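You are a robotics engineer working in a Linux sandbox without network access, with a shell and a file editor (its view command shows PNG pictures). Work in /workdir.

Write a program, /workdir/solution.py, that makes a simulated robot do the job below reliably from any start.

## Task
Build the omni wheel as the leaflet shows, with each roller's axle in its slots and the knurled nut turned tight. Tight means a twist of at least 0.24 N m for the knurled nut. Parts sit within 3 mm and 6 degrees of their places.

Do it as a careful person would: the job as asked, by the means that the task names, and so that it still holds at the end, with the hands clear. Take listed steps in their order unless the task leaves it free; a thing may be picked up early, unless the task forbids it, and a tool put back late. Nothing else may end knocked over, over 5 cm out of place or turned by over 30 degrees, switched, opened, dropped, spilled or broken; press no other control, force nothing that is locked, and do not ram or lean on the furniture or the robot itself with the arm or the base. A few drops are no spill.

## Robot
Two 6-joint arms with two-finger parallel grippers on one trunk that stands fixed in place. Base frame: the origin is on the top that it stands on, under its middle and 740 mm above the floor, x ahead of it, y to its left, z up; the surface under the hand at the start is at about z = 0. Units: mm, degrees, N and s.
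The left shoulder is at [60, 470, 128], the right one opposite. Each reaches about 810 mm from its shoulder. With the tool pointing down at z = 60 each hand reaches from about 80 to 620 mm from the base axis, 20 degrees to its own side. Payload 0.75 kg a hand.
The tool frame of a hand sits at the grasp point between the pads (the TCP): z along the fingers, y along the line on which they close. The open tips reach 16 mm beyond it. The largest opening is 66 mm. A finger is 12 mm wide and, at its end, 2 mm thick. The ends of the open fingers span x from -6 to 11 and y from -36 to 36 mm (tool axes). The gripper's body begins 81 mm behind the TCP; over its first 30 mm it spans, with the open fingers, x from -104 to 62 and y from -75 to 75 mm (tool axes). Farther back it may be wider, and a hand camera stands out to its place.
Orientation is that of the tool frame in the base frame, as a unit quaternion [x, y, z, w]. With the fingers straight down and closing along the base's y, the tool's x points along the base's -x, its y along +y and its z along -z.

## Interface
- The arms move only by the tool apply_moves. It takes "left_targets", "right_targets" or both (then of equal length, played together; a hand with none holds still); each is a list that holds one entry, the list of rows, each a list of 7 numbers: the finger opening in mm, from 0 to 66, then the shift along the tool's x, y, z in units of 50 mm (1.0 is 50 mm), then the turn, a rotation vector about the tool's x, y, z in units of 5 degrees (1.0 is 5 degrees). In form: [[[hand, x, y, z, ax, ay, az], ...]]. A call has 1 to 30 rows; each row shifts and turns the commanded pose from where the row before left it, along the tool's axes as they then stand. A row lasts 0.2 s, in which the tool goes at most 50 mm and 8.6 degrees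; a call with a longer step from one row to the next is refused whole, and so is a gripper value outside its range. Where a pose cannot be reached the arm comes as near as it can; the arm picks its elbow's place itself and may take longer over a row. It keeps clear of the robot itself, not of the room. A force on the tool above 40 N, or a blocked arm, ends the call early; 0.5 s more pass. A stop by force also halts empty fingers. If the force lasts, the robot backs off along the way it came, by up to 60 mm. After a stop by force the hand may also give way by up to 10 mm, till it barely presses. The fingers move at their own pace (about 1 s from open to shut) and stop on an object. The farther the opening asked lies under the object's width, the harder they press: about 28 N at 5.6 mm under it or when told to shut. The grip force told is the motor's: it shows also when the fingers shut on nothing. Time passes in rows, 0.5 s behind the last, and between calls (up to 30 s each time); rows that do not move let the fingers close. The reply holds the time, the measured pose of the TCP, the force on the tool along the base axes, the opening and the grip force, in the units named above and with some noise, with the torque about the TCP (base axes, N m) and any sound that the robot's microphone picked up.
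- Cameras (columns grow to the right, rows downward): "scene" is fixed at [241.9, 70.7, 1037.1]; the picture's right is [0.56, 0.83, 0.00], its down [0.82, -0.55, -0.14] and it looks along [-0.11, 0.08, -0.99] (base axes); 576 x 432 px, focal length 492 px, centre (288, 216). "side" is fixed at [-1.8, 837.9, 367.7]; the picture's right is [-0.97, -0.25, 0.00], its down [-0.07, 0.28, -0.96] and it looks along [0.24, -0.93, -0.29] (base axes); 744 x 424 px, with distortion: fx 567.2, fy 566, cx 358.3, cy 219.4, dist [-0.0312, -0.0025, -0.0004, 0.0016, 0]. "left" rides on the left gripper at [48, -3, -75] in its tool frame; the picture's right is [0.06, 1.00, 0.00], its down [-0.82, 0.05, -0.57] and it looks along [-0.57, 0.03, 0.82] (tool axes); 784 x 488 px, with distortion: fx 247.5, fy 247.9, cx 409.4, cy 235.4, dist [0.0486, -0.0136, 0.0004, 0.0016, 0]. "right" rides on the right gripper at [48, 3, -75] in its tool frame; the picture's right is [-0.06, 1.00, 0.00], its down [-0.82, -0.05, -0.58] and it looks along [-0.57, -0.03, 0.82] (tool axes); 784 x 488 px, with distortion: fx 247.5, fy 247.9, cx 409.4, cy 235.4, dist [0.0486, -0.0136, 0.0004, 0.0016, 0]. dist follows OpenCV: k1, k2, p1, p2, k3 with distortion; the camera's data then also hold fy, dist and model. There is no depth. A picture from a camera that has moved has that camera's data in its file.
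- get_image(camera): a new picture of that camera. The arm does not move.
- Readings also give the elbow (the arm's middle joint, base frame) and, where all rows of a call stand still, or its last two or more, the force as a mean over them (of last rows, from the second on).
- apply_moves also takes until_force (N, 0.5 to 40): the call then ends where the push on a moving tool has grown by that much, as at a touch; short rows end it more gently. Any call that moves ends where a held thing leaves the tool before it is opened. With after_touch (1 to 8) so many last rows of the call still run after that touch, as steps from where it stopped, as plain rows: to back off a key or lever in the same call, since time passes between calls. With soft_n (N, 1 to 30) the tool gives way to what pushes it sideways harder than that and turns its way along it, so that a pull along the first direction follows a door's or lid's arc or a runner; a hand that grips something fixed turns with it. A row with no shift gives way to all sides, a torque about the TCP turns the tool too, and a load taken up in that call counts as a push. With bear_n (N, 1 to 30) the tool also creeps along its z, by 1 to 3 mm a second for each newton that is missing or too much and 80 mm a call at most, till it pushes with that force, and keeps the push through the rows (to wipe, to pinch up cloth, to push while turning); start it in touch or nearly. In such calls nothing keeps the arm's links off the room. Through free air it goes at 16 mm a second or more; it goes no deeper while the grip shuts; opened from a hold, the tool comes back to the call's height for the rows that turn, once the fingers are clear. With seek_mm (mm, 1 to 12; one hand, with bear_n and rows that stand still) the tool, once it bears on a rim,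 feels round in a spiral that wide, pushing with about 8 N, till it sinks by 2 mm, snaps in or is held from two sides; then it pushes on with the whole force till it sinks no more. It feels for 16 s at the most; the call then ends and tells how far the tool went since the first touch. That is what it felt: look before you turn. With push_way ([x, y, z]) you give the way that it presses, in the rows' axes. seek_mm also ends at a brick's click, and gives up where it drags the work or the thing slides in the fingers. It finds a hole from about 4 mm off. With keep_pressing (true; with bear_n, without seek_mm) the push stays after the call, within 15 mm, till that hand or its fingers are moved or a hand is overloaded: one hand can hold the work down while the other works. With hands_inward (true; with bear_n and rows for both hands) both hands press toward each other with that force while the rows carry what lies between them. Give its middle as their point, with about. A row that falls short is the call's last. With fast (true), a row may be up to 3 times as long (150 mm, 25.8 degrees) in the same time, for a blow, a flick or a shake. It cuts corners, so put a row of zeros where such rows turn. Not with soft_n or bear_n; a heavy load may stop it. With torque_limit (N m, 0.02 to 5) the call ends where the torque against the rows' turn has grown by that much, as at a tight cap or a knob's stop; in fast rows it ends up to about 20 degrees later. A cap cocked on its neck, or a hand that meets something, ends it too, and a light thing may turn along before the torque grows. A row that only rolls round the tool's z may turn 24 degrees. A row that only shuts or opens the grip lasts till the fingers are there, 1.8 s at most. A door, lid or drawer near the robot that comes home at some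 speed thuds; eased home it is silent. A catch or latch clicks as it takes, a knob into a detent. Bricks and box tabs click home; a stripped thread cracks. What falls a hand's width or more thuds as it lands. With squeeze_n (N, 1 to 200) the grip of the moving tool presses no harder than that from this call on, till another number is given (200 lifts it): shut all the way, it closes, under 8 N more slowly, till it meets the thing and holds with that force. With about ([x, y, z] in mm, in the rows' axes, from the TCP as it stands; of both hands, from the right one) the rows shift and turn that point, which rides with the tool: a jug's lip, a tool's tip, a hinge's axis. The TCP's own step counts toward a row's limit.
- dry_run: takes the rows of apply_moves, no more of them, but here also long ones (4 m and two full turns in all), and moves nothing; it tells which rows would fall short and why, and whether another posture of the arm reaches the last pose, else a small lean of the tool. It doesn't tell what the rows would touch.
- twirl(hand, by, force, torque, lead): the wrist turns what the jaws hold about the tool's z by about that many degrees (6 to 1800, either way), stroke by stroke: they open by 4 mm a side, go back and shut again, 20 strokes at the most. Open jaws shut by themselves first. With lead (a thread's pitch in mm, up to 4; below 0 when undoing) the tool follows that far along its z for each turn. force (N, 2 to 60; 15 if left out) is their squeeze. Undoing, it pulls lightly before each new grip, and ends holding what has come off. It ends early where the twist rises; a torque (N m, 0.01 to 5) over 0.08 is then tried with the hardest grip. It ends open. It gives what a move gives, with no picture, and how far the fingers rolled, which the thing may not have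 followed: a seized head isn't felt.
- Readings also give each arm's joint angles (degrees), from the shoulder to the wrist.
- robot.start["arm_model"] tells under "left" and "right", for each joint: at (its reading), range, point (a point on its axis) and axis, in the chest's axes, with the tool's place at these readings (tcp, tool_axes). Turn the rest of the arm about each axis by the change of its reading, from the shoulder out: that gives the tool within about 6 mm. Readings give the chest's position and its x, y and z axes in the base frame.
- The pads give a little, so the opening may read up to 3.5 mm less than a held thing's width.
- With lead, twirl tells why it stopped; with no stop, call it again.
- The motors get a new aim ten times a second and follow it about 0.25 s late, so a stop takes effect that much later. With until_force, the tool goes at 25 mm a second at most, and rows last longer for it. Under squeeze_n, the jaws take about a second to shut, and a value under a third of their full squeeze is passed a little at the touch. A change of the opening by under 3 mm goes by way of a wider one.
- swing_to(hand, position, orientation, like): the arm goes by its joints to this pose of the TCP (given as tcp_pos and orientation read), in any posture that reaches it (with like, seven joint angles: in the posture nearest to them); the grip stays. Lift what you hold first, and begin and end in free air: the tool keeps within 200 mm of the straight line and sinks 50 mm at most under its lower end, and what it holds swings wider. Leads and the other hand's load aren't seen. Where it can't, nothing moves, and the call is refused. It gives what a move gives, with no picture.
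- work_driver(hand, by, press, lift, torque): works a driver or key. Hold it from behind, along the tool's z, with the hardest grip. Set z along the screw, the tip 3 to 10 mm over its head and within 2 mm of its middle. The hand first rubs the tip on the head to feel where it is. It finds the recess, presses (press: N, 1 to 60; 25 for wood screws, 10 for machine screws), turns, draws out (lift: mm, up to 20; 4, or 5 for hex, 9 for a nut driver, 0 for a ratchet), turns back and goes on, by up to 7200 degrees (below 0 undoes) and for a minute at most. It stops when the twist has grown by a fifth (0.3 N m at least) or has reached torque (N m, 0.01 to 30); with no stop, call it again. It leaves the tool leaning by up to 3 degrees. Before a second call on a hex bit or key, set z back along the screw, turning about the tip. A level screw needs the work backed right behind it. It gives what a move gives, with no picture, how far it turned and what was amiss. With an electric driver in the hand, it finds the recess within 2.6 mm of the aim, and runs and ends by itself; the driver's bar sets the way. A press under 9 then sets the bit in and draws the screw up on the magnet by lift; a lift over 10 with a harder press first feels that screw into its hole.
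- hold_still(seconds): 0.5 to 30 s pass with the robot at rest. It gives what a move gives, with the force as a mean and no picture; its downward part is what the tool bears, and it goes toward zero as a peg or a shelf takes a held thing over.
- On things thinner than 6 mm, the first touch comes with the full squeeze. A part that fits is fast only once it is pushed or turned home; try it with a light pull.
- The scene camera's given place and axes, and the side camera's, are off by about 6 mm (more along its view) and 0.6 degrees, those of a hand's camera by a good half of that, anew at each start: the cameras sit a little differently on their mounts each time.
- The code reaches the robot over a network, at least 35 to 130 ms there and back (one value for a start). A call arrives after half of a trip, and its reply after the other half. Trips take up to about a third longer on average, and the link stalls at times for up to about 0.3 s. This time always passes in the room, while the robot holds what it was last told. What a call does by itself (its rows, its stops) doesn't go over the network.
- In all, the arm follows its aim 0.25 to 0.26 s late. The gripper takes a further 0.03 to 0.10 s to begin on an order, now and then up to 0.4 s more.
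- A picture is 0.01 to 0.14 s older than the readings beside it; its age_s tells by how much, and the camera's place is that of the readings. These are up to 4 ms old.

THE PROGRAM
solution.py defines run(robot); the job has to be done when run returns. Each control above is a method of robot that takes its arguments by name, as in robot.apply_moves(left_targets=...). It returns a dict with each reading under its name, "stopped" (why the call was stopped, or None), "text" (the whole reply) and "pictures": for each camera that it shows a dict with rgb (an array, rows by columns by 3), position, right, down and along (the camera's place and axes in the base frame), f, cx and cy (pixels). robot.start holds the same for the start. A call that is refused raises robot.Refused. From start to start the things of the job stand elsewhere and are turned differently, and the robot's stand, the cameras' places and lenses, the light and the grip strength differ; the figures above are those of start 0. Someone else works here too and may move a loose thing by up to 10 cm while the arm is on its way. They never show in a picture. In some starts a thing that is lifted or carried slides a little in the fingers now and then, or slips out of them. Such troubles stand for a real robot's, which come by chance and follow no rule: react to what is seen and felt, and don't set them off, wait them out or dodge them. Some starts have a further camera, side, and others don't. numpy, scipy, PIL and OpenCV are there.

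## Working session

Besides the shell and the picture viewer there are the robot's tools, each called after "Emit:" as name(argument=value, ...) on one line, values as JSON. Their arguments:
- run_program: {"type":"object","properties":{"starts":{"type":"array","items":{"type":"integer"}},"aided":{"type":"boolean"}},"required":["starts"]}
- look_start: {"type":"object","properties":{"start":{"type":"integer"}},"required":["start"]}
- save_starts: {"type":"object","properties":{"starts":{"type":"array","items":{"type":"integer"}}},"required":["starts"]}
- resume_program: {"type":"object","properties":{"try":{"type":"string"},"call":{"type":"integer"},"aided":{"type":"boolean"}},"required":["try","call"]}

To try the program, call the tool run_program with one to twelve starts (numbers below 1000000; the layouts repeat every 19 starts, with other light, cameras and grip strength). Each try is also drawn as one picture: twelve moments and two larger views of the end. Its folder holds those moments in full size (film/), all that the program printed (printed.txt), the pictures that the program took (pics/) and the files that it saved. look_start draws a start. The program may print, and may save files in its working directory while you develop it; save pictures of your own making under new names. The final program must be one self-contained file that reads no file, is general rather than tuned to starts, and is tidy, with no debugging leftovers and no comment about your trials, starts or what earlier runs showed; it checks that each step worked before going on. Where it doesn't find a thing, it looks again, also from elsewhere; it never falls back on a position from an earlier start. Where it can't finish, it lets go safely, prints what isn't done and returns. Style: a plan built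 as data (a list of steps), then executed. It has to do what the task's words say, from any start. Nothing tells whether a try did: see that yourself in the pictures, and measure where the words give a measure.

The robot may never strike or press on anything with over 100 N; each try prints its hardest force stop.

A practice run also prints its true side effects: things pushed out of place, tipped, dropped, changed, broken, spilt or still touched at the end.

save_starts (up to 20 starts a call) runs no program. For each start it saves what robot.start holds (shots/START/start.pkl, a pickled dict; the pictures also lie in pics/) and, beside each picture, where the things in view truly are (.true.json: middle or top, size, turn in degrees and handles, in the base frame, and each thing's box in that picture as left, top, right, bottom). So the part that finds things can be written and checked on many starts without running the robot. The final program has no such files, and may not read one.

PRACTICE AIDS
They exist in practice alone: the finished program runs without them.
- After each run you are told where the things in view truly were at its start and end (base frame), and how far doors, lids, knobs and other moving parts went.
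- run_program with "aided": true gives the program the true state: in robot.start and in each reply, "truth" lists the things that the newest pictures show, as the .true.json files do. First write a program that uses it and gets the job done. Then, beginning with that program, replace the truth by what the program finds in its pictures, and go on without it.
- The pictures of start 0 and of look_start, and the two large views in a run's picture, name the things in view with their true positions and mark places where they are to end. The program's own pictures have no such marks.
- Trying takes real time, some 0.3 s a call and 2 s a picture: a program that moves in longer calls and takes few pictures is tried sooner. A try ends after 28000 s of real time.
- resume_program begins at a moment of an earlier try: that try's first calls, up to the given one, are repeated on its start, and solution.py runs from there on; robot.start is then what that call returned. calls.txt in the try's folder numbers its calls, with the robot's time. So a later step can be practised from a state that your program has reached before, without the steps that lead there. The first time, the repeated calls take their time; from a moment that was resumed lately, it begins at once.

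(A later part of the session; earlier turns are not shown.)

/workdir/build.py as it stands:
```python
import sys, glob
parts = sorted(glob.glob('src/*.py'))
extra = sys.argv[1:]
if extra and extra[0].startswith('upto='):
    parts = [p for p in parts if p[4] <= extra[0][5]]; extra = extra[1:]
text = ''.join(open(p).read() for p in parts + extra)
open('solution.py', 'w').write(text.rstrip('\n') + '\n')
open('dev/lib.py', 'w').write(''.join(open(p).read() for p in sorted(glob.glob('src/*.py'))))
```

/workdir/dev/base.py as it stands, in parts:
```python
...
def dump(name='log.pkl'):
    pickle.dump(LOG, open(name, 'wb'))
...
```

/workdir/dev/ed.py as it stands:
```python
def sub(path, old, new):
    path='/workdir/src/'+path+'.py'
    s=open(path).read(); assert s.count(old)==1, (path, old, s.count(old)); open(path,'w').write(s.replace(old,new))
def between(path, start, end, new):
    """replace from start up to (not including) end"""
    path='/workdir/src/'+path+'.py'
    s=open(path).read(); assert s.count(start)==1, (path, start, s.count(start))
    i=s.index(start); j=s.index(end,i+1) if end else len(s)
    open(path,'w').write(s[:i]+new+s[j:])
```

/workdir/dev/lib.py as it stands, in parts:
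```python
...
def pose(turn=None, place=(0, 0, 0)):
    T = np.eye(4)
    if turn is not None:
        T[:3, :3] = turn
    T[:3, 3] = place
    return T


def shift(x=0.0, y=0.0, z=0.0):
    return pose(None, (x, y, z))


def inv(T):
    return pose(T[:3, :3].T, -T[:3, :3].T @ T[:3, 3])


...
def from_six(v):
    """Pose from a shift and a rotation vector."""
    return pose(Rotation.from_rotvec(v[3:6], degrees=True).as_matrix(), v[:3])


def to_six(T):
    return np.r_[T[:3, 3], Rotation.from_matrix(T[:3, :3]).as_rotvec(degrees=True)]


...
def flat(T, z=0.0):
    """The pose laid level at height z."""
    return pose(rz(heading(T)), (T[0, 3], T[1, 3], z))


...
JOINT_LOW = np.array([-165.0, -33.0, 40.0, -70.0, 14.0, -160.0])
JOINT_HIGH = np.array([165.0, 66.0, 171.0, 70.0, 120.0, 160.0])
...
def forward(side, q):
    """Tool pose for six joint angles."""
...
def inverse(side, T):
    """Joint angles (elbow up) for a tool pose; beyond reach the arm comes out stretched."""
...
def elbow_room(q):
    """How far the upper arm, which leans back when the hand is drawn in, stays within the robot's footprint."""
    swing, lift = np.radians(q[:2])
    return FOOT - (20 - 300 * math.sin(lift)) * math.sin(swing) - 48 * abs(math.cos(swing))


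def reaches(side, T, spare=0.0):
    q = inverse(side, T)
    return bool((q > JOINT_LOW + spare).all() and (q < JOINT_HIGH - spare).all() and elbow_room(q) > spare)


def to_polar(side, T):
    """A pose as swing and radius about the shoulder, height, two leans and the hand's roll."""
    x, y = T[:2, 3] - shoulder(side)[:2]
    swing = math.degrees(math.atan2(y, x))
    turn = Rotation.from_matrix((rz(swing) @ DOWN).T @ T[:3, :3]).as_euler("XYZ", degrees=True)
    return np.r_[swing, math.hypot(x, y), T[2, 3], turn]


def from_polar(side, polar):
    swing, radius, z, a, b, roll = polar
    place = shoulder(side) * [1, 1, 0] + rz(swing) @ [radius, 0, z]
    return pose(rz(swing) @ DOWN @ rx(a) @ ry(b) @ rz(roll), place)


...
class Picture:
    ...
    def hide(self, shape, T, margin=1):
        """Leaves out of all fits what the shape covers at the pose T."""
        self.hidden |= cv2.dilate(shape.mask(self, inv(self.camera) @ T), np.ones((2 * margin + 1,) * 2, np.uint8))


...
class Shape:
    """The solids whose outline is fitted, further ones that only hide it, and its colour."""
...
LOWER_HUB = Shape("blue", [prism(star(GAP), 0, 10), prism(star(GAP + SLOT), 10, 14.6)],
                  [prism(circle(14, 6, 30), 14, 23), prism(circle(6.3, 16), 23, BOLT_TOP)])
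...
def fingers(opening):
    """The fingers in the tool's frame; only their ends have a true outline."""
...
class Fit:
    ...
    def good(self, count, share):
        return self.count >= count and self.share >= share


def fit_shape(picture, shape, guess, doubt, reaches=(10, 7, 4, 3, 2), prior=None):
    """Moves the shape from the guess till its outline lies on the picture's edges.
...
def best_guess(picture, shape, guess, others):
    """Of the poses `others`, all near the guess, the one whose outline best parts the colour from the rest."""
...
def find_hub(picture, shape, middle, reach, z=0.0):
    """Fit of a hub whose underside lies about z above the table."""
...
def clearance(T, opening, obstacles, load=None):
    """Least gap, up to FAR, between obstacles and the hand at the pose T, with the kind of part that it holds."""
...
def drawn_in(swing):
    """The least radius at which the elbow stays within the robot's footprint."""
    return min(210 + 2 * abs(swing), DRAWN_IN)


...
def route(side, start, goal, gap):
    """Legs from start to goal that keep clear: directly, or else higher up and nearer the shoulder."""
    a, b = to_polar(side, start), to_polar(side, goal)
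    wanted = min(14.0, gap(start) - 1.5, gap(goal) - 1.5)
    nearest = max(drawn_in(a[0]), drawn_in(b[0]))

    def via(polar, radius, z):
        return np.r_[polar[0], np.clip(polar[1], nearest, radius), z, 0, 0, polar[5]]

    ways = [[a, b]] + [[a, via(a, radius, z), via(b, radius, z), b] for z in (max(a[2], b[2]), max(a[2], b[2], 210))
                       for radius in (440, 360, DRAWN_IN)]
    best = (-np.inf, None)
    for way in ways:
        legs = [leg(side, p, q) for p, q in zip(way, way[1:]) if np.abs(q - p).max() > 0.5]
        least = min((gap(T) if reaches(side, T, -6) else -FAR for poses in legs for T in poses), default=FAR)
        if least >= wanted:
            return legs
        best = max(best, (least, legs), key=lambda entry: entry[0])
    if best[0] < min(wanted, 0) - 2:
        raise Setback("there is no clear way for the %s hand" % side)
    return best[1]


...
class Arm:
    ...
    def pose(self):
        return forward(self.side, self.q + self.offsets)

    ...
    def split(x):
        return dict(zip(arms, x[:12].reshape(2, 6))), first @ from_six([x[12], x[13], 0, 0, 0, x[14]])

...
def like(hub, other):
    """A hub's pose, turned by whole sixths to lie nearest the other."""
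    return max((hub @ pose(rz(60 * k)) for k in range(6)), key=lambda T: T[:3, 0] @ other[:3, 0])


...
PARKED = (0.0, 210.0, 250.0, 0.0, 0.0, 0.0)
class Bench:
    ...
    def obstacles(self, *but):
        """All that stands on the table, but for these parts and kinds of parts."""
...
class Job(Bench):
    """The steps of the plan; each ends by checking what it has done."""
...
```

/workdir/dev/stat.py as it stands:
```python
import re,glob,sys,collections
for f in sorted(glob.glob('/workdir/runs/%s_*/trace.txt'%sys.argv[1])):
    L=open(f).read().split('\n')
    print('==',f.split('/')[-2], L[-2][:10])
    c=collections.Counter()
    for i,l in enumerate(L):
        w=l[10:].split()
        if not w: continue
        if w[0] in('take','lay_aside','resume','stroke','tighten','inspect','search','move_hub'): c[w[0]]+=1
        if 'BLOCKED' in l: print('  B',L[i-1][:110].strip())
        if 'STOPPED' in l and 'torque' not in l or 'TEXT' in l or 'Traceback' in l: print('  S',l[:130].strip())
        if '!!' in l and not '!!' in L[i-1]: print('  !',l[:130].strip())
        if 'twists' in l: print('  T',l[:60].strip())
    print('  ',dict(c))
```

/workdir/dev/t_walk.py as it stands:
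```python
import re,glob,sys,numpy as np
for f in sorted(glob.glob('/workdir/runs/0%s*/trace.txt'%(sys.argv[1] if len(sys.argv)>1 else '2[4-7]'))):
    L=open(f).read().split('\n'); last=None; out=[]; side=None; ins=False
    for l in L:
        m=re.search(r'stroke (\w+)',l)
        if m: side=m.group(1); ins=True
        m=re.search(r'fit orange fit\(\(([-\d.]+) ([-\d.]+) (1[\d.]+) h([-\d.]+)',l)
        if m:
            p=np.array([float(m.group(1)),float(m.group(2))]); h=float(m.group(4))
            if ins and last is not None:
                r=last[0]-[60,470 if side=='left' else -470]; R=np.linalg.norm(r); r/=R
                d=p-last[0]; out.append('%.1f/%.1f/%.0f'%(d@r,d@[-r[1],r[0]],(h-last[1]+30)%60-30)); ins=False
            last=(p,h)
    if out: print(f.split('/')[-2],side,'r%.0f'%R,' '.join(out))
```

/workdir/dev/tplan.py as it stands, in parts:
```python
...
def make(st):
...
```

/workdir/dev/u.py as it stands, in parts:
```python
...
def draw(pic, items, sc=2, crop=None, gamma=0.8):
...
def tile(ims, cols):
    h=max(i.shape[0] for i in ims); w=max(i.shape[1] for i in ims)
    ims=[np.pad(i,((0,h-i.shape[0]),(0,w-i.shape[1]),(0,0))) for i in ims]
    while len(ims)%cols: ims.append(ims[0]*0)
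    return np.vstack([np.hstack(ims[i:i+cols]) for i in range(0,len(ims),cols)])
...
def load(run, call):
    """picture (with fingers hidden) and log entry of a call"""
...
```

```bash
cd /workdir && cat dev/u.py; python3 dev/stat.py 032 | grep -v "no clear way\|no roller is\|do not agree\|nut is not where" | cut -c1-125; python3 dev/t_walk.py 32
```

```text
import sys, pickle, glob, json, time
sys.path.insert(0,'/workdir/dev')
from lib import *
np.set_printoptions(precision=2, suppress=True, linewidth=190)
def draw(pic, items, sc=2, crop=None, gamma=0.8):
    im = (255*(pic.image/255.)**gamma).astype(np.uint8)[..., ::-1].copy()
    im = cv2.resize(im, None, fx=sc, fy=sc, interpolation=cv2.INTER_CUBIC)
    cols=[(0,255,0),(0,0,255),(255,255,0),(255,0,255),(0,255,255)]
    for k,it in enumerate(items):
        shape, T = it[:2]
        p, uv, out = outline(pic, inv(pic.camera)@T, shape)
        for u in uv: cv2.circle(im, tuple(np.round(((u+.5)*sc-.5)).astype(int)), 0 if sc<3 else 1, cols[k%5], -1)
    if crop: im = im[crop[1]*sc:crop[3]*sc, crop[0]*sc:crop[2]*sc]
    return im
def tile(ims, cols):
    h=max(i.shape[0] for i in ims); w=max(i.shape[1] for i in ims)
    ims=[np.pad(i,((0,h-i.shape[0]),(0,w-i.shape[1]),(0,0))) for i in ims]
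    while len(ims)%cols: ims.append(ims[0]*0)
    return np.vstack([np.hstack(ims[i:i+cols]) for i in range(0,len(ims),cols)])
def truth(st):
    th={}
    for f in glob.glob(f'/workdir/shots/{st}/pics/*.true.json'):
        for t in json.load(open(f))['things']: th[(t['name'],tuple(t['centre']))]=t
    return list(th.values())
from PIL import Image
def load(run, call):
    """picture (with fingers hidden) and log entry of a call"""
    d = glob.glob(f'/workdir/runs/{run}')[0]
    L = pickle.load(open(d + '/log.pkl', 'rb'))
    i, e = next((i, e) for i, e in enumerate(L) if e[0] == call)
    F = sorted((f for f in glob.glob(f'{d}/pics/*.png') if '/000_' not in f), key=lambda f: int(f.split('/')[-1].split('_')[0]))
    f = F[i]; assert f.endswith(e[1] + '.png'), (f, len(F), len(L))
    data = json.load(open(f[:-4] + '.json')); data = data.get('camera', data)
    data['rgb'] = np.array(Image.open(f).convert('RGB'))
    if e[1] == 'scene': return Picture(data), e
    p = Picture(data, e[3] @ e[4]); p.hide(fingers(e[5]), e[3])
    return p, e
== 032_start58  63   149 
   {'search': 6, 'resume': 2}
== 032_start59 483   911 
  ! 45   103       !! approach the roller is not where it was
  S 329   572     STOPPED stopped in row 26 (right hand): the held thing left the tool; the commanded pose is now the measure
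  ! 329   572     !! move stopped in row 26 (right hand): the held thing left the tool; the commanded pose is now the measure
  ! 349   612     !! take the fingers did not close on the nut
   {'search': 17, 'resume': 3, 'inspect': 11, 'take': 18, 'lay_aside': 2}
== 032_start64 559   886 
  B 182   297       nudge h15.0 miss [ 1.9  0.2 -0.4 -0.  -0.1 -0.1] F[-1.4 -1.9  1.1]
  B 192   308       nudge h15.0 miss [ 1.8  0.   2.4 -0.2  0.7 -0.2] F[-2.4 -1.6  1.4]
  B 202   320       nudge h15.0 miss [ 1.6  0.8 -0.  -0.   1.3 -0.1] F[-11.1 -15.3  -2.3]
  ! 264   414     !! take the fingers did not close on the upper hub
  B 301   482       nudge h3.0 miss [-0.5 -1.7 -3.4  1.4  0.1 -0. ] F[3.6 6.3 2.7]
  T 517   801   = twists 0.00 true [([312.0, 17.0, 43.0], -94.0,
  T 555   874   = twists 0.00 0.46 true [([314.0, 16.0, 43.0], -
   {'search': 3, 'resume': 4, 'inspect': 3, 'take': 10, 'lay_aside': 1, 'stroke': 7, 'tighten': 2}
== 032_start65 597  1000 
  S 349   588     STOPPED stopped in row 6 (right hand): the held thing left the tool; the commanded pose is now the measured
  ! 349   588     !! take stopped in row 6 (right hand): the held thing left the tool; the commanded pose is now the measured
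  T 524   870   = twists 0.37 true [([167.0, -108.0, 43.0], 48.0
  T 558   929   = twists 0.37 0.37 true [([162.0, -114.0, 43.0],
  T 593   987   = twists 0.37 0.37 0.42 true [([161.0, -114.0, 4
   {'search': 4, 'resume': 3, 'inspect': 3, 'take': 13, 'lay_aside': 4, 'stroke': 8, 'tighten': 3}
== 032_start66 512   828 
  B 289   465       nudge h33.0 miss [ 0.4 -1.1 -2.9 -0.1 -0.1 -0.2] F[1.6 3.3 2.9]
  T 478   753   = twists 0.00 true [([206.0, 53.0, 43.0], -69.0,
  T 508   814   = twists 0.00 0.41 true [([207.0, 52.0, 43.0], -
   {'search': 2, 'resume': 4, 'inspect': 3, 'move_hub': 1, 'take': 10, 'lay_aside': 1, 'stroke': 7, 'tighten': 2}
== 032_start68 484   801 
  S 255   442     STOPPED stopped in row 9 (right hand): the held thing left the tool; the commanded pose is now the measured
  ! 255   442     !! take stopped in row 9 (right hand): the held thing left the tool; the commanded pose is now the measured
  T 479   787   = twists 0.49 true [([301.0, -1.0, 43.0], -166.0
   {'search': 3, 'resume': 4, 'inspect': 3, 'take': 11, 'lay_aside': 2, 'stroke': 7, 'tighten': 1}
== 032_start69 648  1394 
  ! 235   388       !! approach the roller is not where it was
   {'search': 25, 'resume': 2, 'inspect': 14, 'move_hub': 1, 'take': 8, 'lay_aside': 1}
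== 032_start71 496   838 
  T 492   824   = twists 0.42 true [([296.0, -153.0, 43.0], 95.0
   {'search': 3, 'resume': 3, 'inspect': 2, 'take': 13, 'lay_aside': 5, 'stroke': 7, 'tighten': 1}
== 032_start72 545   914 
  T 539   898   = twists 0.40 true [([335.0, -20.0, 43.0], -24.0
   {'search': 2, 'resume': 4, 'inspect': 3, 'move_hub': 1, 'take': 13, 'lay_aside': 4, 'stroke': 8, 'tighten': 1}
== 032_start73 499   790 
  T 495   777   = twists 0.42 true [([231.0, -41.0, 43.0], 137.0
   {'search': 3, 'resume': 2, 'inspect': 2, 'take': 11, 'lay_aside': 3, 'stroke': 7, 'tighten': 1}
== 032_start74 557   958 
  T 459   776   = twists 0.25 true [([239.0, -39.0, 43.0], -157.
  T 505   859   = twists 0.25 0.38 true [([234.0, -41.0, 43.0],
  T 551   942   = twists 0.25 0.38 0.21 true [([231.0, -42.0, 43
   {'search': 2, 'resume': 3, 'inspect': 2, 'take': 9, 'lay_aside': 1, 'stroke': 9, 'tighten': 3}
== 032_start75   4     6 
   {'search': 40, 'resume': 2}
032_start64 right r555 -0.2/0.7/-0 -2.0/1.4/-0 -0.1/1.9/-0 -1.2/0.4/0 -1.9/0.7/-0 -0.0/1.1/0 -2.3/4.0/-21
032_start65 right r382 -3.1/-0.8/-1 -2.9/-1.7/-1 -3.0/-0.9/-2 -3.4/-0.6/-1 -3.7/-1.8/-2 -1.8/0.5/0 -4.7/-2.6/-18 -4.3/-2.1/1
032_start66 right r546 -2.3/-0.8/-1 -2.3/-0.7/-1 -1.3/-0.1/-0 -0.3/0.4/-0 -0.3/0.2/-0 -0.9/-0.6/-1 -1.0/-0.3/-9
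032_start68 right r531 0.3/0.3/-0 -0.7/-0.7/0 -1.0/-1.2/-0 -0.2/-0.3/0 -1.3/-1.9/-0 -1.1/0.1/-1 0.2/-0.1/-7
032_start71 right r391 -6.9/-0.5/-3 -2.3/-0.2/-1 -2.7/-0.5/-1 -3.1/-1.4/-0 -3.5/-0.1/-1 -2.6/-0.7/-0 -2.0/-1.2/20
032_start72 right r527 -0.7/-0.6/-0 -1.4/-1.0/-0 -1.7/-1.1/1 -1.7/-1.1/-0 -0.2/6.0/28 -3.3/-0.3/-0 -2.7/0.3/1 -1.1/1.2/-16
032_start73 right r464 -2.4/-0.8/-1 1.5/-5.0/20 -2.2/-0.9/-1 -3.1/0.2/-1 -3.5/0.0/-1 -3.3/-1.3/-1 -3.7/0.1/-10
032_start74 right r470 -4.1/0.3/-1 -3.0/-0.0/-2 -3.1/-0.9/-1 -2.3/-0.7/-1 -3.2/-1.0/-2 -1.8/-1.4/-0 -2.7/-1.3/-1 -2.6/-0.8/22 0.6/0.3/19
```

```bash
cd /workdir/dev && cat > t7.py <<'EOF'
from u import *
import re
# start poses
rows=[]
for d in sorted(glob.glob('../shots/*/start.pkl')):
    s=pickle.load(open(d,'rb'))
    for side in ('left','right'):
        T=pose(Rotation.from_quat(s[side+'_orientation']).as_matrix(), s[side+'_tcp_pos'])
        q=inverse(side,T); rows.append((side,*to_polar(side,T),*q,elbow_room(q)))
for side in ('left','right'):
    A=np.array([r[1:] for r in rows if r[0]==side]); print(side,len(A)); print(A.min(0)); print(A.max(0))
EOF
python3 t7.py; ls ../runs/032_start75/pics; head -5 ../runs/032_start75/calls.txt; python3 -c "
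import json;d=json.load(open('/workdir/runs/032_start75/pics/000_right.json'));print(d)" | cut -c1-400
```

```text
left 19
[-52.72 250.53 213.1   -0.15   0.41 -52.72  14.22 -17.55  63.25  -0.15  90.04  14.1    8.87]
[-14.18 461.47 334.3    0.07   0.82 -14.06  52.75  21.47  91.57   0.07 110.52  52.74 154.41]
right 19
[  0.05 336.   204.3   -0.06   0.5    0.17   0.05  -3.94  26.4   -0.12  85.35   0.17  63.96]
[ 64.11 526.08 270.     0.12   0.99  63.99  64.08  42.89  99.17   0.07 111.48  63.99 255.39]
000_left.json
000_left.png
000_right.json
000_right.png
000_scene.json
000_scene.png
000_side.json
000_side.png
1 0.8 s swing_to
2 3.0 s apply_moves
3 5.4 s apply_moves
4 6.2 s swing_to
{'position': [242.5, -18.1, 334.6], 'right': [0.0589, 0.9983, -0.0089], 'down': [0.8186, -0.0432, 0.5726], 'along': [0.5713, -0.0411, -0.8197], 'f': 247.5, 'cx': 409.4, 'cy': 235.4, 'fy': 247.9, 'dist': [0.0486, -0.0136, 0.0004, 0.0016, 0], 'model': 'radial', 'age_s': 0.036}
```

Emit:
save_starts(starts=[75,100,101,102,103,104,105,106,107,108,109,110,111,112,113,114,115,116,117,118])

```text
shots/75: start.pkl, pics/000_scene.true.json, pics/000_right.true.json, pics/000_left.true.json, pics/000_side.true.json
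shots/100: start.pkl, pics/000_scene.true.json, pics/000_right.true.json, pics/000_left.true.json, pics/000_side.true.json
shots/101: start.pkl, pics/000_scene.true.json, pics/000_right.true.json, pics/000_left.true.json, pics/000_side.true.json
shots/102: start.pkl, pics/000_scene.true.json, pics/000_right.true.json, pics/000_left.true.json, pics/000_side.true.json
shots/103: start.pkl, pics/000_scene.true.json, pics/000_right.true.json, pics/000_left.true.json, pics/000_side.true.json
shots/104: start.pkl, pics/000_scene.true.json, pics/000_right.true.json, pics/000_left.true.json, pics/000_side.true.json
shots/105: start.pkl, pics/000_scene.true.json, pics/000_right.true.json, pics/000_left.true.json, pics/000_side.true.json
shots/106: start.pkl, pics/000_scene.true.json, pics/000_right.true.json, pics/000_left.true.json, pics/000_side.true.json
shots/107: start.pkl, pics/000_scene.true.json, pics/000_right.true.json, pics/000_left.true.json, pics/000_side.true.json
shots/108: start.pkl, pics/000_scene.true.json, pics/000_right.true.json, pics/000_left.true.json, pics/000_side.true.json
shots/109: start.pkl, pics/000_scene.true.json, pics/000_right.true.json, pics/000_left.true.json, pics/000_side.true.json
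shots/110: start.pkl, pics/000_scene.true.json, pics/000_right.true.json, pics/000_left.true.json, pics/000_side.true.json
shots/111: start.pkl, pics/000_scene.true.json, pics/000_right.true.json, pics/000_left.true.json, pics/000_side.true.json
shots/112: start.pkl, pics/000_scene.true.json, pics/000_right.true.json, pics/000_left.true.json, pics/000_side.true.json
shots/113: start.pkl, pics/000_scene.true.json, pics/000_right.true.json, pics/000_left.true.json, pics/000_side.true.json
shots/114: start.pkl, pics/000_scene.true.json, pics/000_right.true.json, pics/000_left.true.json, pics/000_side.true.json
shots/115: start.pkl, pics/000_scene.true.json, pics/000_right.true.json, pics/000_left.true.json, pics/000_side.true.json
shots/116: start.pkl, pics/000_scene.true.json, pics/000_right.true.json, pics/000_left.true.json, pics/000_side.true.json
shots/117: start.pkl, pics/000_scene.true.json, pics/000_right.true.json, pics/000_left.true.json, pics/000_side.true.json
shots/118: start.pkl, pics/000_scene.true.json, pics/000_right.true.json, pics/000_left.true.json, pics/000_side.true.json
```

```bash
cd /workdir/dev && cat > t8.py <<'EOF'
from tplan import *
sts=sorted(int(d.split('/')[-1]) for d in glob.glob('../shots/*'))
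worst=[]
for st in sts:
    k=make(st); true=k.obstacles()
    j=Job(k.robot); obs=j.obstacles()
    for arm in j.arms:
        T=arm.pose; swing=to_polar(arm.side,T)[0]
        mid=from_polar(arm.side,(swing,drawn_in(swing),*PARKED[2:5],arm.roll)); g=[]
        try:
            for a,b in ((T,mid),(mid,from_polar(arm.side,PARKED))):
                legs=route(arm.side,a,b,lambda T: clearance(T,66,obs))
                g+=[clearance(P,66,true) for l in legs for P in l]
            worst.append((round(min(g)),round(clearance(T,66,true)),st,arm.side))
        except Setback as e:
            print(st,arm.side,'FAIL',to_polar(arm.side,T),arm.q,clearance(T,66,obs),clearance(mid,66,obs),reaches(arm.side,T),reaches(arm.side,mid), len(g))
print(sorted(worst)[:8])
EOF
python3 t8.py
```

```text
75 right FAIL [ 62.91 503.76 260.4   -0.     0.5   62.8 ] [ 62.91  42.03  18.07   0.   120.4   62.8 ] 30.0 30.0 False True 0
110 right FAIL [ 56.57 531.66 212.4   -0.02   0.86  56.4 ] [ 56.56  48.46  15.82   0.02 116.57  56.4 ] 30.0 30.0 False True 0
[(29, 29, 117, 'left'), (30, 30, 0, 'left'), (30, 30, 0, 'right'), (30, 30, 1, 'left'), (30, 30, 1, 'right'), (30, 30, 2, 'left'), (30, 30, 2, 'right'), (30, 30, 3, 'left')]
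```

```bash
cd /workdir && cat > /tmp/e5.py <<'EOF'
import sys; sys.path.insert(0,'dev')
from ed import *
between('a_geometry', 'def reaches(side, T, spare=0.0):', 'def to_polar', '''def leeway(side, T):
    """How far a pose lies within the joints' working range and the elbow's room."""
    q = inverse(side, T)
    return min((q - JOINT_LOW).min(), (JOINT_HIGH - q).min(), elbow_room(q))


def reaches(side, T, spare=0.0):
    return leeway(side, T) > spare


''')
sub('d_room', '''    nearest = max(drawn_in(a[0]), drawn_in(b[0]))
''', '''    nearest, spare = max(drawn_in(a[0]), drawn_in(b[0])), min(-6.0, leeway(side, start) - 2)
''')
sub('d_room', 'reaches(side, T, -6)', 'reaches(side, T, spare)')
EOF
python3 /tmp/e5.py && python3 build.py dev/debug.py && cd dev && python3 t8.py; cat > t9.py <<'EOF'
from u import *
import lib
class A:
    def __init__(s,side): s.side=side; s.offsets=np.zeros(6)
def views_of(run):
    L=pickle.load(open(f'../runs/{run}/log.pkl','rb')); arms={'left':A('left'),'right':A('right')}; out=[]
    for e in L:
        if e[2]==['calibrate'] and e[1]!='scene':
            p,_=load(run,e[0]); f=find_hub(p,LOWER_HUB,e[7]['hub'][:2,3],70)
            if f and f.good(60,.6): out.append((arms[e[1]],e[7]['q'],inv(e[3])@f.pose,e[0],f.count,f.share,e[4]))
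    return arms,out
def solve(arms,views):
    arm,q,seen=views[0][:3]; first=flat(forward(arm.side,q)@seen); al=[arms['left'],arms['right']]
    def misses(x):
        off=dict(zip(al,x[:12].reshape(2,6))); hub=first@from_six([x[12],x[13],0,0,0,x[14]])
        rows=np.array([to_six(inv(hub)@like(forward(v[0].side,v[1]+off[v[0]])@v[2],hub)) for v in views])
        return np.r_[(rows/(0.3,0.3,0.25,0.6,0.6,0.15)).ravel(),x[:12]/np.tile((1,0.7,0.8,3,2,3.5),2)]
    return least_squares(misses,np.zeros(15))
if __name__=='__main__':
    D={}
    for run in sorted(r.split('/')[-1] for r in glob.glob('../runs/03[12]_*')+glob.glob('../runs/027_*')):
        arms,v=views_of(run); D[run]=[(a.side,*r) for a,*r in v]
        if len(v)<4: continue
        v=v[-12:] if '58' not in run else v[:4]
        s=solve(arms,v); print(run,len(v),'max %.1f rms %.2f'%(abs(s.fun).max(),s.fun.std()),np.round(s.x[:12],1))
        if '58' in run: print(s.fun[:-12].reshape(-1,6))
    pickle.dump(D,open('calib_views.pkl','wb'))
EOF
time python3 t9.py
```

```text
[(29, 29, 117, 'left'), (30, 30, 0, 'left'), (30, 30, 0, 'right'), (30, 30, 1, 'left'), (30, 30, 1, 'right'), (30, 30, 2, 'left'), (30, 30, 2, 'right'), (30, 30, 3, 'left')]
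027_start39 12 max 3.1 rms 0.74 [-0.3 -0.1  0.   1.2  0.2  0.5  0.3  0.4 -0.4 -1.5  1.4 -4.2]
027_start40 12 max 2.6 rms 0.84 [ 1.   0.4 -0.4 -3.2 -0.3  0.   1.   0.3 -0.2 -2.2 -1.  -4. ]
027_start43 12 max 2.6 rms 0.76 [-1.  -0.4  0.3  2.6 -0.3  2.6  0.7  0.5 -0.4 -2.2 -0.2 -2.6]
027_start46 12 max 2.1 rms 0.79 [ 0.   0.1 -0.2  0.6 -1.9 -5.8 -0.2 -0.3 -0.  -0.  -1.3  1.2]
027_start48 12 max 2.0 rms 0.82 [ 0.9  0.4 -0.2 -3.1 -0.1  1.5  0.8  0.5 -0.4 -1.7 -0.2 -0.8]
027_start51 12 max 1.8 rms 0.73 [-0.3 -0.1  0.2  0.2 -0.  -3.  -0.3  0.4 -0.3  1.4 -0.6  1.5]
027_start52 12 max 2.1 rms 0.64 [-0.3  0.1 -0.4  3.  -1.2  0.2 -0.3  0.2  0.1 -2.4  2.2  1.8]
027_start53 12 max 2.5 rms 0.72 [ 1.  -0.1  0.1 -1.8 -1.4  1.4  0.4  0.3 -0.4 -2.1  1.1  0. ]
027_start55 12 max 1.7 rms 0.68 [-0.8  0.   0.1  0.1  2.2 -5.   1.1  0.1 -0.  -1.  -1.6 -0.2]
031_start60 12 max 2.2 rms 0.71 [-0.3  0.1 -0.1 -0.  -0.2  4.5  0.4  0.3  0.2 -0.6 -2.3 -1.6]
031_start63 12 max 2.3 rms 0.83 [-0.  -0.2  0.  -0.7  1.1  1.7 -1.6 -0.3 -0.1  5.1  0.5  2.3]
032_start58 4 max 6.9 rms 1.47 [ 0.   0.4 -1.5  0.9  1.5  0.5 -0.  -0.   0.   0.  -0.   0. ]
[[-0.42 -0.58  0.36  0.65 -0.03 -0.05]
 [-0.92  6.86  0.77  0.7  -1.02 -0.07]
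 [ 0.39 -3.37 -0.4   0.32 -0.52  0.59]
 [ 0.95 -2.91 -0.61  0.06  0.31 -0.46]]
032_start59 12 max 2.2 rms 0.72 [ 0.9  0.2  0.1 -3.1 -0.7  0.   1.1  0.4 -0.4 -2.3 -0.8 -4.1]
032_start64 12 max 2.1 rms 0.67 [ 0.5  0.4  0.1 -2.9  0.9  2.7  0.3  0.3 -0.5  0.6 -0.3  3.2]
032_start65 12 max 1.8 rms 0.59 [-0.2  0.2 -0.2  0.7 -2.1 -6.2 -0.3 -0.3  0.1 -0.  -1.3  1.3]
032_start66 12 max 2.6 rms 0.72 [ 1.  -0.1  0.2 -1.9 -1.5  0.8 -0.2  0.5 -0.6 -0.1  0.4 -3.7]
032_start68 12 max 1.7 rms 0.75 [-0.8  0.   0.4  0.1  0.8  1.8 -0.4  0.1 -0.2  2.7 -1.2 -1.6]
032_start69 12 max 1.6 rms 0.64 [-0.4 -0.2  0.   1.3 -1.2  1.6 -0.1  0.4 -0.2 -0.2 -0.9  2.4]
032_start71 12 max 3.5 rms 1.00 [-0.3  0.3 -0.8  3.1 -1.  -0.1 -0.4  0.2  0.2 -2.4  2.3  1.9]
032_start72 12 max 2.7 rms 0.88 [ 1.  -0.4  0.7 -1.6 -1.6  1.5  0.5  0.4 -0.5 -2.2  1.2 -0. ]
032_start73 12 max 2.3 rms 0.88 [ 0.2  0.1  0.3  0.4 -1.4  4.5 -1.7 -0.5  0.1  3.2  1.7  0.1]
032_start74 12 max 2.5 rms 0.64 [-0.8  0.1  0.  -0.   2.3 -5.   1.1 -0.1  0.2 -1.1 -1.8 -0.1]
real	0m58.864s
user	0m57.805s
sys	0m0.690s
```

```bash
cd /workdir/dev && cat > t10.py <<'EOF'
from u import *
p,e=load('032_start58',9); L=pickle.load(open('../runs/032_start58/log.pkl','rb'))
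m=[x for x in L if x[0]==15][0][4]
p.camera=e[3]@m
a=draw(p,[(fingers(e[5]),e[3])],sc=2,crop=(200,120,600,420),gamma=.6)
p,e=load('032_start58',17); f=find_hub(p,LOWER_HUB,e[7]['hub'][:2,3],70)
b=draw(p,[(LOWER_HUB,f.pose),(fingers(e[5]),e[3])],sc=2,crop=(200,120,600,420),gamma=.6)
cv2.imwrite('v1.png',tile([a,b],2))
EOF
python3 t10.py; grep -h "calibrate_mount" ../runs/03[12]*/trace.txt | cut -c14-100 | sort | head -60
```

```text
 calibrate_mount left False [ 48.   -3.1 -74.7 -28.1 -26.4  83.6]
 calibrate_mount left True [ 43.2  -1.8 -75.1 -28.4 -26.2  83.5]
 calibrate_mount left True [ 45.6  -3.2 -65.3 -28.3 -26.2  83.6]
 calibrate_mount left True [ 46.2  -6.8 -70.7 -28.2 -26.5  83.2]
 calibrate_mount left True [ 46.7  -0.9 -72.5 -28.7 -25.9  83.1]
 calibrate_mount left True [ 47.   -5.3 -80.8 -28.3 -26.3  83.4]
 calibrate_mount left True [ 47.6  -5.4 -73.8 -28.4 -26.1  83.1]
 calibrate_mount left True [ 47.9  -0.4 -82.5 -27.8 -26.4  83.4]
 calibrate_mount left True [ 48.1  -1.  -75.9 -28.1 -25.9  84. ]
 calibrate_mount left True [ 49.4  -2.2 -71.9 -28.4 -26.   83.6]
 calibrate_mount left True [ 49.6  -1.2 -76.2 -28.4 -26.3  83.4]
 calibrate_mount left True [ 49.6  -5.  -71.6 -28.2 -26.7  83. ]
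 calibrate_mount left True [ 51.2  -2.7 -74.7 -28.1 -26.4  83.6]
 calibrate_mount left True [ 52.   -3.1 -81.4 -28.3 -26.   83.4]
 calibrate_mount right True [ 42.7   3.7 -71.7 -26.8 -28.9  90. ]
 calibrate_mount right True [ 44.1   2.3 -74.2 -26.8 -29.1  90.2]
 calibrate_mount right True [ 45.9   5.3 -76.8 -26.7 -28.8  90.3]
 calibrate_mount right True [ 46.9   6.3 -75.9 -26.6 -28.4  90.6]
 calibrate_mount right True [ 47.2   1.2 -72.9 -26.8 -28.7  90.3]
 calibrate_mount right True [ 48.4   4.2 -72.9 -27.  -29.1  90.4]
 calibrate_mount right True [ 48.7   2.4 -82.3 -26.9 -28.9  90.6]
 calibrate_mount right True [ 49.2   5.  -78.7 -27.  -28.6  90.2]
 calibrate_mount right True [ 49.3   5.1 -78.9 -26.7 -28.5  90.7]
 calibrate_mount right True [ 49.7   4.9 -77.  -26.6 -28.7  90.4]
 calibrate_mount right True [ 51.3   5.2 -79.5 -26.9 -28.7  90.2]
 calibrate_mount right True [ 53.5   2.9 -80.9 -26.6 -28.6  90.3]
 calibrate_mount right True [ 55.1   1.6 -79.9 -26.8 -28.6  90.1]
```

View /workdir/dev/v1.png

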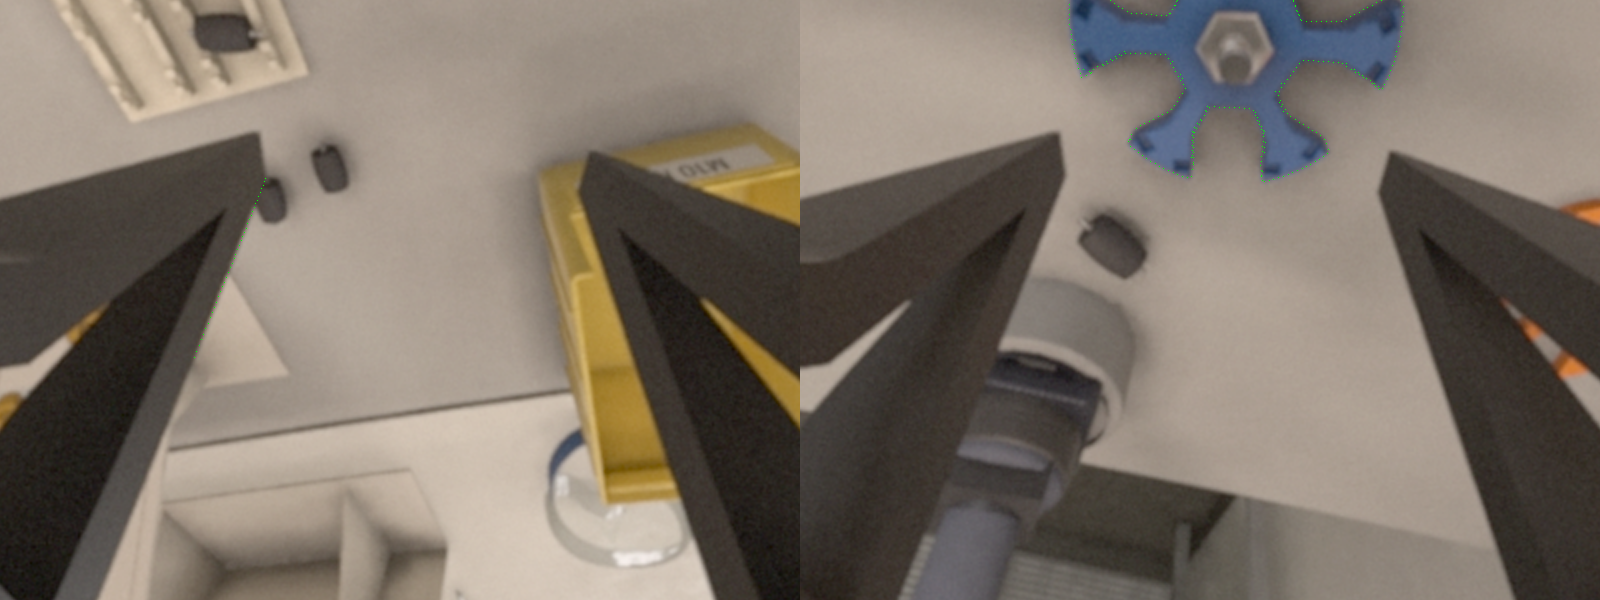

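```bash
cd /workdir/dev && cat > t11.py <<'EOF'
from u import *
D=pickle.load(open('calib_views.pkl','rb'))
def solve(views, known=None):
    side,q,seen=views[0][:3]; first=flat(forward(side,q)@seen); S=('left','right')
    def misses(x):
        off=dict(zip(S,x[:12].reshape(2,6))); hub=first@from_six([x[12],x[13],0,0,0,x[14]])
        mo=dict(zip(S,x[15:].reshape(2,6)))
        rows=np.array([to_six(inv(hub)@like(forward(v[0],v[1]+off[v[0]])@shift(*v[6][:3,3])@from_six(mo[v[0]])@shift(*-v[6][:3,3])@v[2],hub)) for v in views])
        pr=x[:12]/np.tile((1,0.7,0.8,3,2,3.5),2) if known is None else (x[:12]-known)/0.1
        return np.r_[(rows/(0.3,0.3,0.25,0.6,0.6,0.15)).ravel(),pr,x[15:]/np.tile((3,3,3,.3,.3,.3),2)]
    return least_squares(misses,np.zeros(27))
for run,v in D.items():
    if len(v)<4: continue
    if '58' in run: s=solve(v[:4],np.array([-0.3,-0.1,0.,1.2,0.2,0.5,0.3,0.4,-0.4,-1.5,1.4,-4.2]))
    else: s=solve(v[-12:])
    print(run,'max %.1f'%abs(s.fun).max(),np.round(s.x[15:],1))
EOF
python3 t11.py; cat > t12.py <<'EOF'
from u import *
p,e=load('032_start58',9); tool=e[3]; shape=fingers(e[5])
p.hidden[:]=0; p.hide(Shape("black", shape.others), tool, 12)
L=pickle.load(open('../runs/032_start58/log.pkl','rb')); m=[x for x in L if x[0]==15][0][4]
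fp=p.camera@inv(m)
a=draw(p,[(shape,fp)],sc=4,crop=(230,160,570,300),gamma=.6)
cv2.imwrite('v1.png',a); print(e[5])
EOF
python3 t12.py
```

```text
027_start39 max 1.4 [ 1.   0.4  1.4  0.1 -0.3 -0.   0.6  0.2  0.9 -0.1 -0.1 -0. ]
027_start40 max 1.1 [ 1.2  0.3  1.9  0.1 -0.3 -0.   1.   0.3 -0.1 -0.1 -0.2 -0. ]
027_start43 max 1.2 [ 0.9  0.5  0.5  0.2 -0.2 -0.   0.5  0.2  0.6 -0.1 -0.1 -0. ]
027_start46 max 1.8 [ 1.4  0.1  0.9  0.  -0.3  0.   0.7  0.7 -0.2  0.1 -0.1  0. ]
027_start48 max 1.5 [ 0.3  0.8  0.8  0.4 -0.1 -0.   0.4  0.8  1.   0.1 -0.1 -0. ]
027_start51 max 1.3 [ 1.2  0.2  0.1  0.1 -0.3  0.   1.2 -0.1  0.9 -0.2 -0.3  0. ]
027_start52 max 2.1 [ 0.3  0.3  1.6  0.1 -0.1 -0.   0.7  0.2  0.1 -0.1 -0.1  0. ]
027_start53 max 1.3 [ 1.   0.2  0.8  0.1 -0.3 -0.   0.7  0.1 -0.1 -0.1 -0.2 -0. ]
027_start55 max 1.5 [ 1.   0.  -0.2  0.1 -0.2  0.   1.   0.   0.8 -0.1 -0.3 -0. ]
031_start60 max 1.3 [ 0.6 -0.2  0.2 -0.1 -0.2 -0.   0.7  0.1  0.4 -0.1 -0.2 -0. ]
031_start63 max 1.6 [ 0.9 -0.3 -0.5 -0.  -0.2 -0.   0.9 -0.5  1.5 -0.3 -0.2  0. ]
032_start58 max 1.1 [ 1.9  0.7 -3.4 -0.2  0.   0.1  0.   0.   0.   0.   0.   0. ]
032_start59 max 1.2 [ 0.7  0.4  0.9  0.1 -0.2 -0.   0.8  0.6  0.1  0.  -0.2 -0. ]
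032_start64 max 1.8 [ 0.6  0.   0.8 -0.  -0.2 -0.   0.9  0.   0.6 -0.1 -0.3  0. ]
032_start65 max 1.8 [ 0.7  0.2  0.7  0.  -0.2  0.   0.7  0.5  0.6  0.  -0.1  0. ]
032_start66 max 1.5 [ 0.8  0.2  0.8  0.1 -0.2 -0.   0.6  0.   1.1 -0.1 -0.2 -0. ]
032_start68 max 1.4 [ 1.2 -0.  -0.2  0.  -0.2 -0.   1.7  0.1  0.7 -0.1 -0.4 -0. ]
032_start69 max 1.0 [ 1.2  0.1  0.   0.2 -0.3 -0.   0.6  0.1  1.  -0.1 -0.2  0. ]
032_start71 max 1.2 [ 0.8  0.7  0.5  0.3 -0.2 -0.   0.7  0.1  1.  -0.1 -0.1  0. ]
032_start72 max 1.7 [ 0.8  1.2  0.9  0.4 -0.2 -0.   0.9  0.6  1.   0.1 -0.2 -0. ]
032_start73 max 1.7 [ 1.1 -0.1 -0.8  0.  -0.2 -0.   1.3 -0.  -0.3 -0.1 -0.4  0. ]
032_start74 max 2.4 [ 0.9 -0.   0.1  0.  -0.2  0.   0.7  0.1  0.5 -0.  -0.2 -0. ]
66.1
```

View /workdir/dev/v1.png

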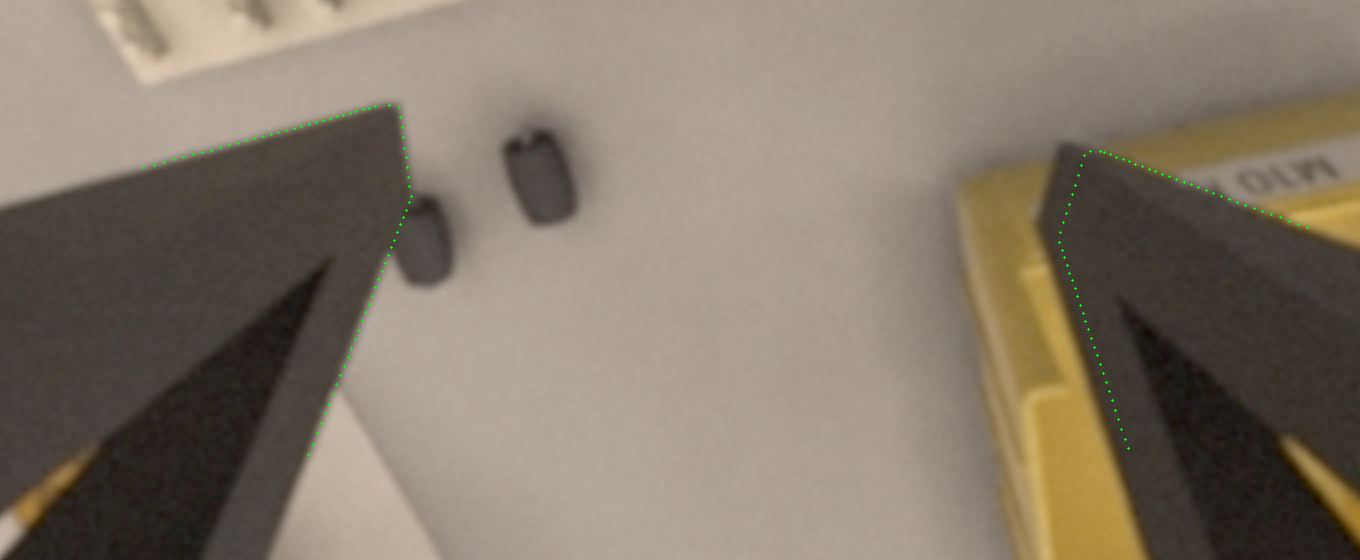

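```bash
cd /workdir/dev && cat > t12.py <<'EOF'
from u import *
for run in sorted(r.split('/')[-1] for r in glob.glob('../runs/03[12]_*')+glob.glob('../runs/027_*')):
    L=pickle.load(open(f'../runs/{run}/log.pkl','rb')); out=[]
    for e in L:
        if 'calibrate_mount' not in e[2]: continue
        picture,e=load(run,e[0]); tool=e[3]; shape=fingers(e[5]); mount=e[4]
        picture.hidden[:]=0; picture.hide(Shape("black", shape.others), tool, 12)
        fits=[]
        for z in np.arange(-12,12.1,3):
            others=[tool @ pose(None, mount[:3,:3]@(x,y,z)) for x in np.arange(-9,9.1,1) for y in np.arange(-9,9.1,1)]
            fits.append(fit_shape(picture,shape,best_guess(picture,shape,others[180],others),(4,4,5,.3,.3,.3),(6,4,3,2),tool))
        f=max(fits,key=lambda f:f.count); m=inv(f.pose)@picture.camera
        old=[x for x in L if x[1]==e[1] and x[0]>e[0]][0][4]
        out.append('%s %d %.2f d%s'%(e[1][0],f.count,f.share,np.round(m[:3,3]-old[:3,3],1)))
    print(run[-7:],' | '.join(out))
EOF
time python3 t12.py
```

```text
start39 l 134 0.96 d[ 0. -0.  0.] | r 160 0.98 d[-0. -0. -0.]
start40 l 169 1.00 d[-0. -0.  0.] | r 159 0.99 d[-0. -0. -0.]
start43 l 147 0.96 d[0. 0. 0.] | r 159 0.95 d[-0. -0.  0.]
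start44 
start46 l 165 0.95 d[ 0.  0. -0.] | r 164 1.00 d[-0. -0. -0.]
start47 
start48 l 129 1.00 d[ 0. -0.  0.] | r 144 1.00 d[-0.  0. -0.]
start50 
start51 l 145 1.00 d[ 0. -0. -0.] | r 146 0.99 d[ 0. -0.  0.]
start52 l 141 0.99 d[-0.  0. -0.] | r 162 0.96 d[-0. -0. -0.]
start53 l 141 0.93 d[-0.  0. -0.] | r 144 0.98 d[0. 0. 0.]
start55 l 156 1.00 d[-0.  0. -0.] | r 178 0.98 d[ 0. -0.  0.]
start60 l 90 0.67 d[1.5 1.  2.8] | l 133 1.00 d[0. 0. 0.] | r 141 1.00 d[-0. -0.  0.]
start63 l 144 0.95 d[-0.  0. -0.] | r 172 0.99 d[-0.  0. -0.]Traceback (most recent call last):
  File "/workdir/dev/t12.py", line 13, in <module>
    old=[x for x in L if x[1]==e[1] and x[0]>e[0]][0][4]
        ~~~~~~~~~~~~~~~~~~~~~~~~~~~~~~~~~~~~~~~~~~^^^
IndexError: list index out of range

real	0m15.855s
user	0m12.584s
sys	0m0.252s
```

```bash
cd /workdir/dev && sed -i "s/glob.glob('..\/runs\/03\[12\]_\*')+glob.glob('..\/runs\/027_\*')/glob.glob('..\/runs\/032_*')/; s/old=\[x for x in L if x\[1\]==e\[1\] and x\[0\]>e\[0\]\]\[0\]\[4\]/old=([x for x in L if x[1]==e[1] and x[0]>e[0]]+[e])[0][4]/" t12.py && python3 t12.py; cd ..; grep -A8 "^.\{10\}add_roller" runs/032_start69/trace.txt | tail -12 | cut -c1-200; grep -n "notice" runs/032_start69/trace.txt | tail -9 | cut -c1-220
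```

```text
start58 l 101 0.74 d[ 0.   0.1 -0. ] | r 144 0.96 d[ 1.7  2.2 -3. ]
start59 l 134 0.92 d[-0.  0. -0.] | r 185 0.99 d[-0.  0.  0.]
start64 l 136 0.91 d[-0. -0.  0.] | r 155 0.97 d[ 0. -0.  0.]
start65 l 129 0.88 d[-0. -0.  0.] | r 167 0.93 d[-0.  0.  0.]
start66 l 163 0.98 d[ 0.  0. -0.] | r 135 1.00 d[ 0.  0. -0.]
start68 l 132 0.87 d[0. 0. 0.] | r 150 0.96 d[0. 0. 0.]
start69 l 134 0.99 d[-0.  0. -0.] | r 151 1.00 d[-0.  0.  0.]
start71 l 126 0.94 d[ 0.  0. -0.] | r 162 1.00 d[-0. -0. -0.]
start72 l 149 0.91 d[-0.  0. -0.] | r 169 1.00 d[ 0. -0. -0.]
start73 l 167 0.94 d[-0. -0.  0.] | r 140 0.93 d[ 0. -0.  0.]
start74 l 124 0.83 d[-0. -0. -0.] | r 144 0.93 d[ 0. -0.  0.]
start75 
576  1218       move left to (340.1 394.9 230.0 h165.0 t0.0) miss [ 4.  -1.4 -0.6] roll -0
577  1218       notice [holder@(259.3 279.4 0.0 h-0.2 t0.0)]
--
610  1297 add_roller
610  1297   search roller
611  1303         move left to (270.0 470.0 250.0 h180.0 t0.0) miss [ 4.7  1.  -8.1] roll 1
612  1303           fit blue fit((236.6 56.4 -0.0 h32.2 t0.0),44,0.69)
612  1303           fit orange fit((257.9 -146.1 -0.0 h36.8 t0.0),121,0.91)
612  1303         notice [holder@(261.4 277.7 0.0 h-1.1 t0.0) upper hub@(257.9 -146.1 0.0 h36.8 t0.0) nut@(57.2 -262.5 0.0 h-0.0 t0.0) lower hub@(236.6 56.4 0.0 h32.2 t0.0)]
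612  1303       overlook leaflet (446.0 -4.0 0.0 h-6.0 t0.0) bin [440. 474.]
613  1309       move left to (340.1 394.9 230.0 h165.0 t0.0) miss [ 3.9 -0.6 -2.1] roll -0
614  1309       notice [holder@(259.7 279.4 0.0 h-0.1 t0.0)]
1073:629  1339       notice []
1076:632  1350       notice []
1079:634  1354       notice [lower hub@(236.1 56.0 0.0 h33.0 t0.0)]
1083:636  1357       notice [upper hub@(260.4 -145.4 0.0 h37.3 t0.0) nut@(61.7 -259.8 0.0 h-0.0 t0.0) lower hub@(236.9 56.5 0.0 h33.1 t0.0)]
1086:639  1366       notice []
1090:641  1370       notice [upper hub@(261.7 -146.2 0.0 h37.5 t0.0) lower hub@(237.5 55.5 0.0 h33.0 t0.0)]
1094:643  1374       notice [upper hub@(261.5 -145.1 0.0 h37.5 t0.0) lower hub@(237.1 57.5 0.0 h33.0 t0.0)]
1103:645  1380         notice [holder@(262.2 277.8 0.0 h-1.3 t0.0) upper hub@(257.9 -146.1 0.0 h36.8 t0.0) nut@(57.2 -262.5 0.0 h-0.0 t0.0) lower hub@(236.5 56.5 0.0 h32.1 t0.0)]
1115:647  1388     notice [lower hub@(237.0 56.9 0.0 h33.0 t0.0)]
```

```bash
cd /workdir && grep -n "roller@(1[01]" runs/032_start69/trace.txt | cut -c1-60,200-420 | head -5; grep -B8 -A3 "roller is not where" runs/032_start69/trace.txt | cut -c1-200 | head -14; grep -A22 "^2[45][0-9].\{7\}add_roller" runs/032_start69/trace.txt | cut -c1-130 | head -26
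```

```text
241:184   312         notice [holder@(259.1 280.6 0.0 h-0.1 
298:233   384   take left roller@(108.3 341.5 11.5 h91.9 t0.
299:233   384     approach left roller@(108.3 341.5 11.5 h91
230   381     set_grip 33.0 -> 32.9
233   384     fit blue fit((236.7 57.1 -0.6 h33.0 t0.4),295,0.82)
233   384     seat True [ 0.3  0.4 -0.3  0.  -0.7  0.2] 51 0.77
233   384 add_roller
233   384   take left roller@(108.3 341.5 11.5 h91.9 t0.0)
233   384     approach left roller@(108.3 341.5 11.5 h91.9 t0.0)
234   388         move left to (109.7 300.9 75.8 h91.9 t30.0) miss [ 2.5  1.1 -6.7] roll 17
235   388         notice []
235   388       !! approach the roller is not where it was
235   388     !! take the roller is not where it was
235   388   !! add_roller the roller is not where it was
235   388 free_hands
235   388 survey
235   388   search lower hub
240   404 add_roller
240   404   search roller
241   411         move left to (270.0 470.0 250.0 h180.0 t0.0) miss [ 3.1 -1.4 -8.3] roll -0
242   411           fit blue fit((236.6 56.5 0.0 h31.9 t0.0),52,0.68)
242   411           fit orange fit((257.9 -146.1 -0.0 h36.8 t0.0),120,0.90)
242   411         notice [holder@(262.3 277.7 0.0 h-1.2 t0.0) upper hub@(257.9 -146.1 0.0 h36.8 t0.0) nut@(57.2 -262.5 0.0 h-0.0 t
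242   411       overlook leaflet (446.0 -4.0 0.0 h-6.0 t0.0) bin [438. 474.]
243   417       move left to (340.1 394.9 230.0 h165.0 t0.0) miss [ 1.2 -0.6 -2.9] roll 0
244   417       notice [holder@(259.7 279.4 0.0 h-0.2 t0.0)]
245   421       move left to (246.4 247.8 230.0 h130.0 t0.0) miss [ 2.  -0.3 -2.6] roll -0
246   421         fit blue fit((235.9 55.7 -1.4 h32.9 t0.3),56,0.95)
246   421       notice [holder@(259.1 279.8 0.0 h-0.1 t0.0) lower hub@(235.9 55.7 0.0 h32.9 t0.0)]
247   425       move left to (110.4 184.4 230.0 h100.0 t0.0) miss [ 3.   0.6 -1.7] roll 0
248   425         fit blue fit((236.6 56.4 -0.6 h33.2 t1.1),68,0.79)
248   425       notice [holder@(259.9 280.5 0.0 h-0.2 t0.0) lower hub@(236.6 56.4 0.0 h33.2 t0.0)]
249   428       move left to (-39.2 197.5 230.0 h70.0 t0.0) miss [ 2.7 -0.5 -2.7] roll -0
250   428       notice []
251   436       move left to (270.0 470.0 250.0 h180.0 t0.0) miss [ 3.9  0.6 -8.3] roll 0
252   439       move right to (340.1 -394.9 230.0 h-165.0 t0.0) miss [2.4 2.5 0.9] roll 0
253   439       notice []
254   442       move right to (246.4 -247.8 230.0 h-130.0 t0.0) miss [ 1.4 -0.2  0.4] roll -0
255   442         fit orange fit((261.5 -146.0 -0.3 h37.5 t0.3),186,0.93)
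255   442       notice [upper hub@(261.4 -146.2 0.0 h37.5 t0.0)]
```

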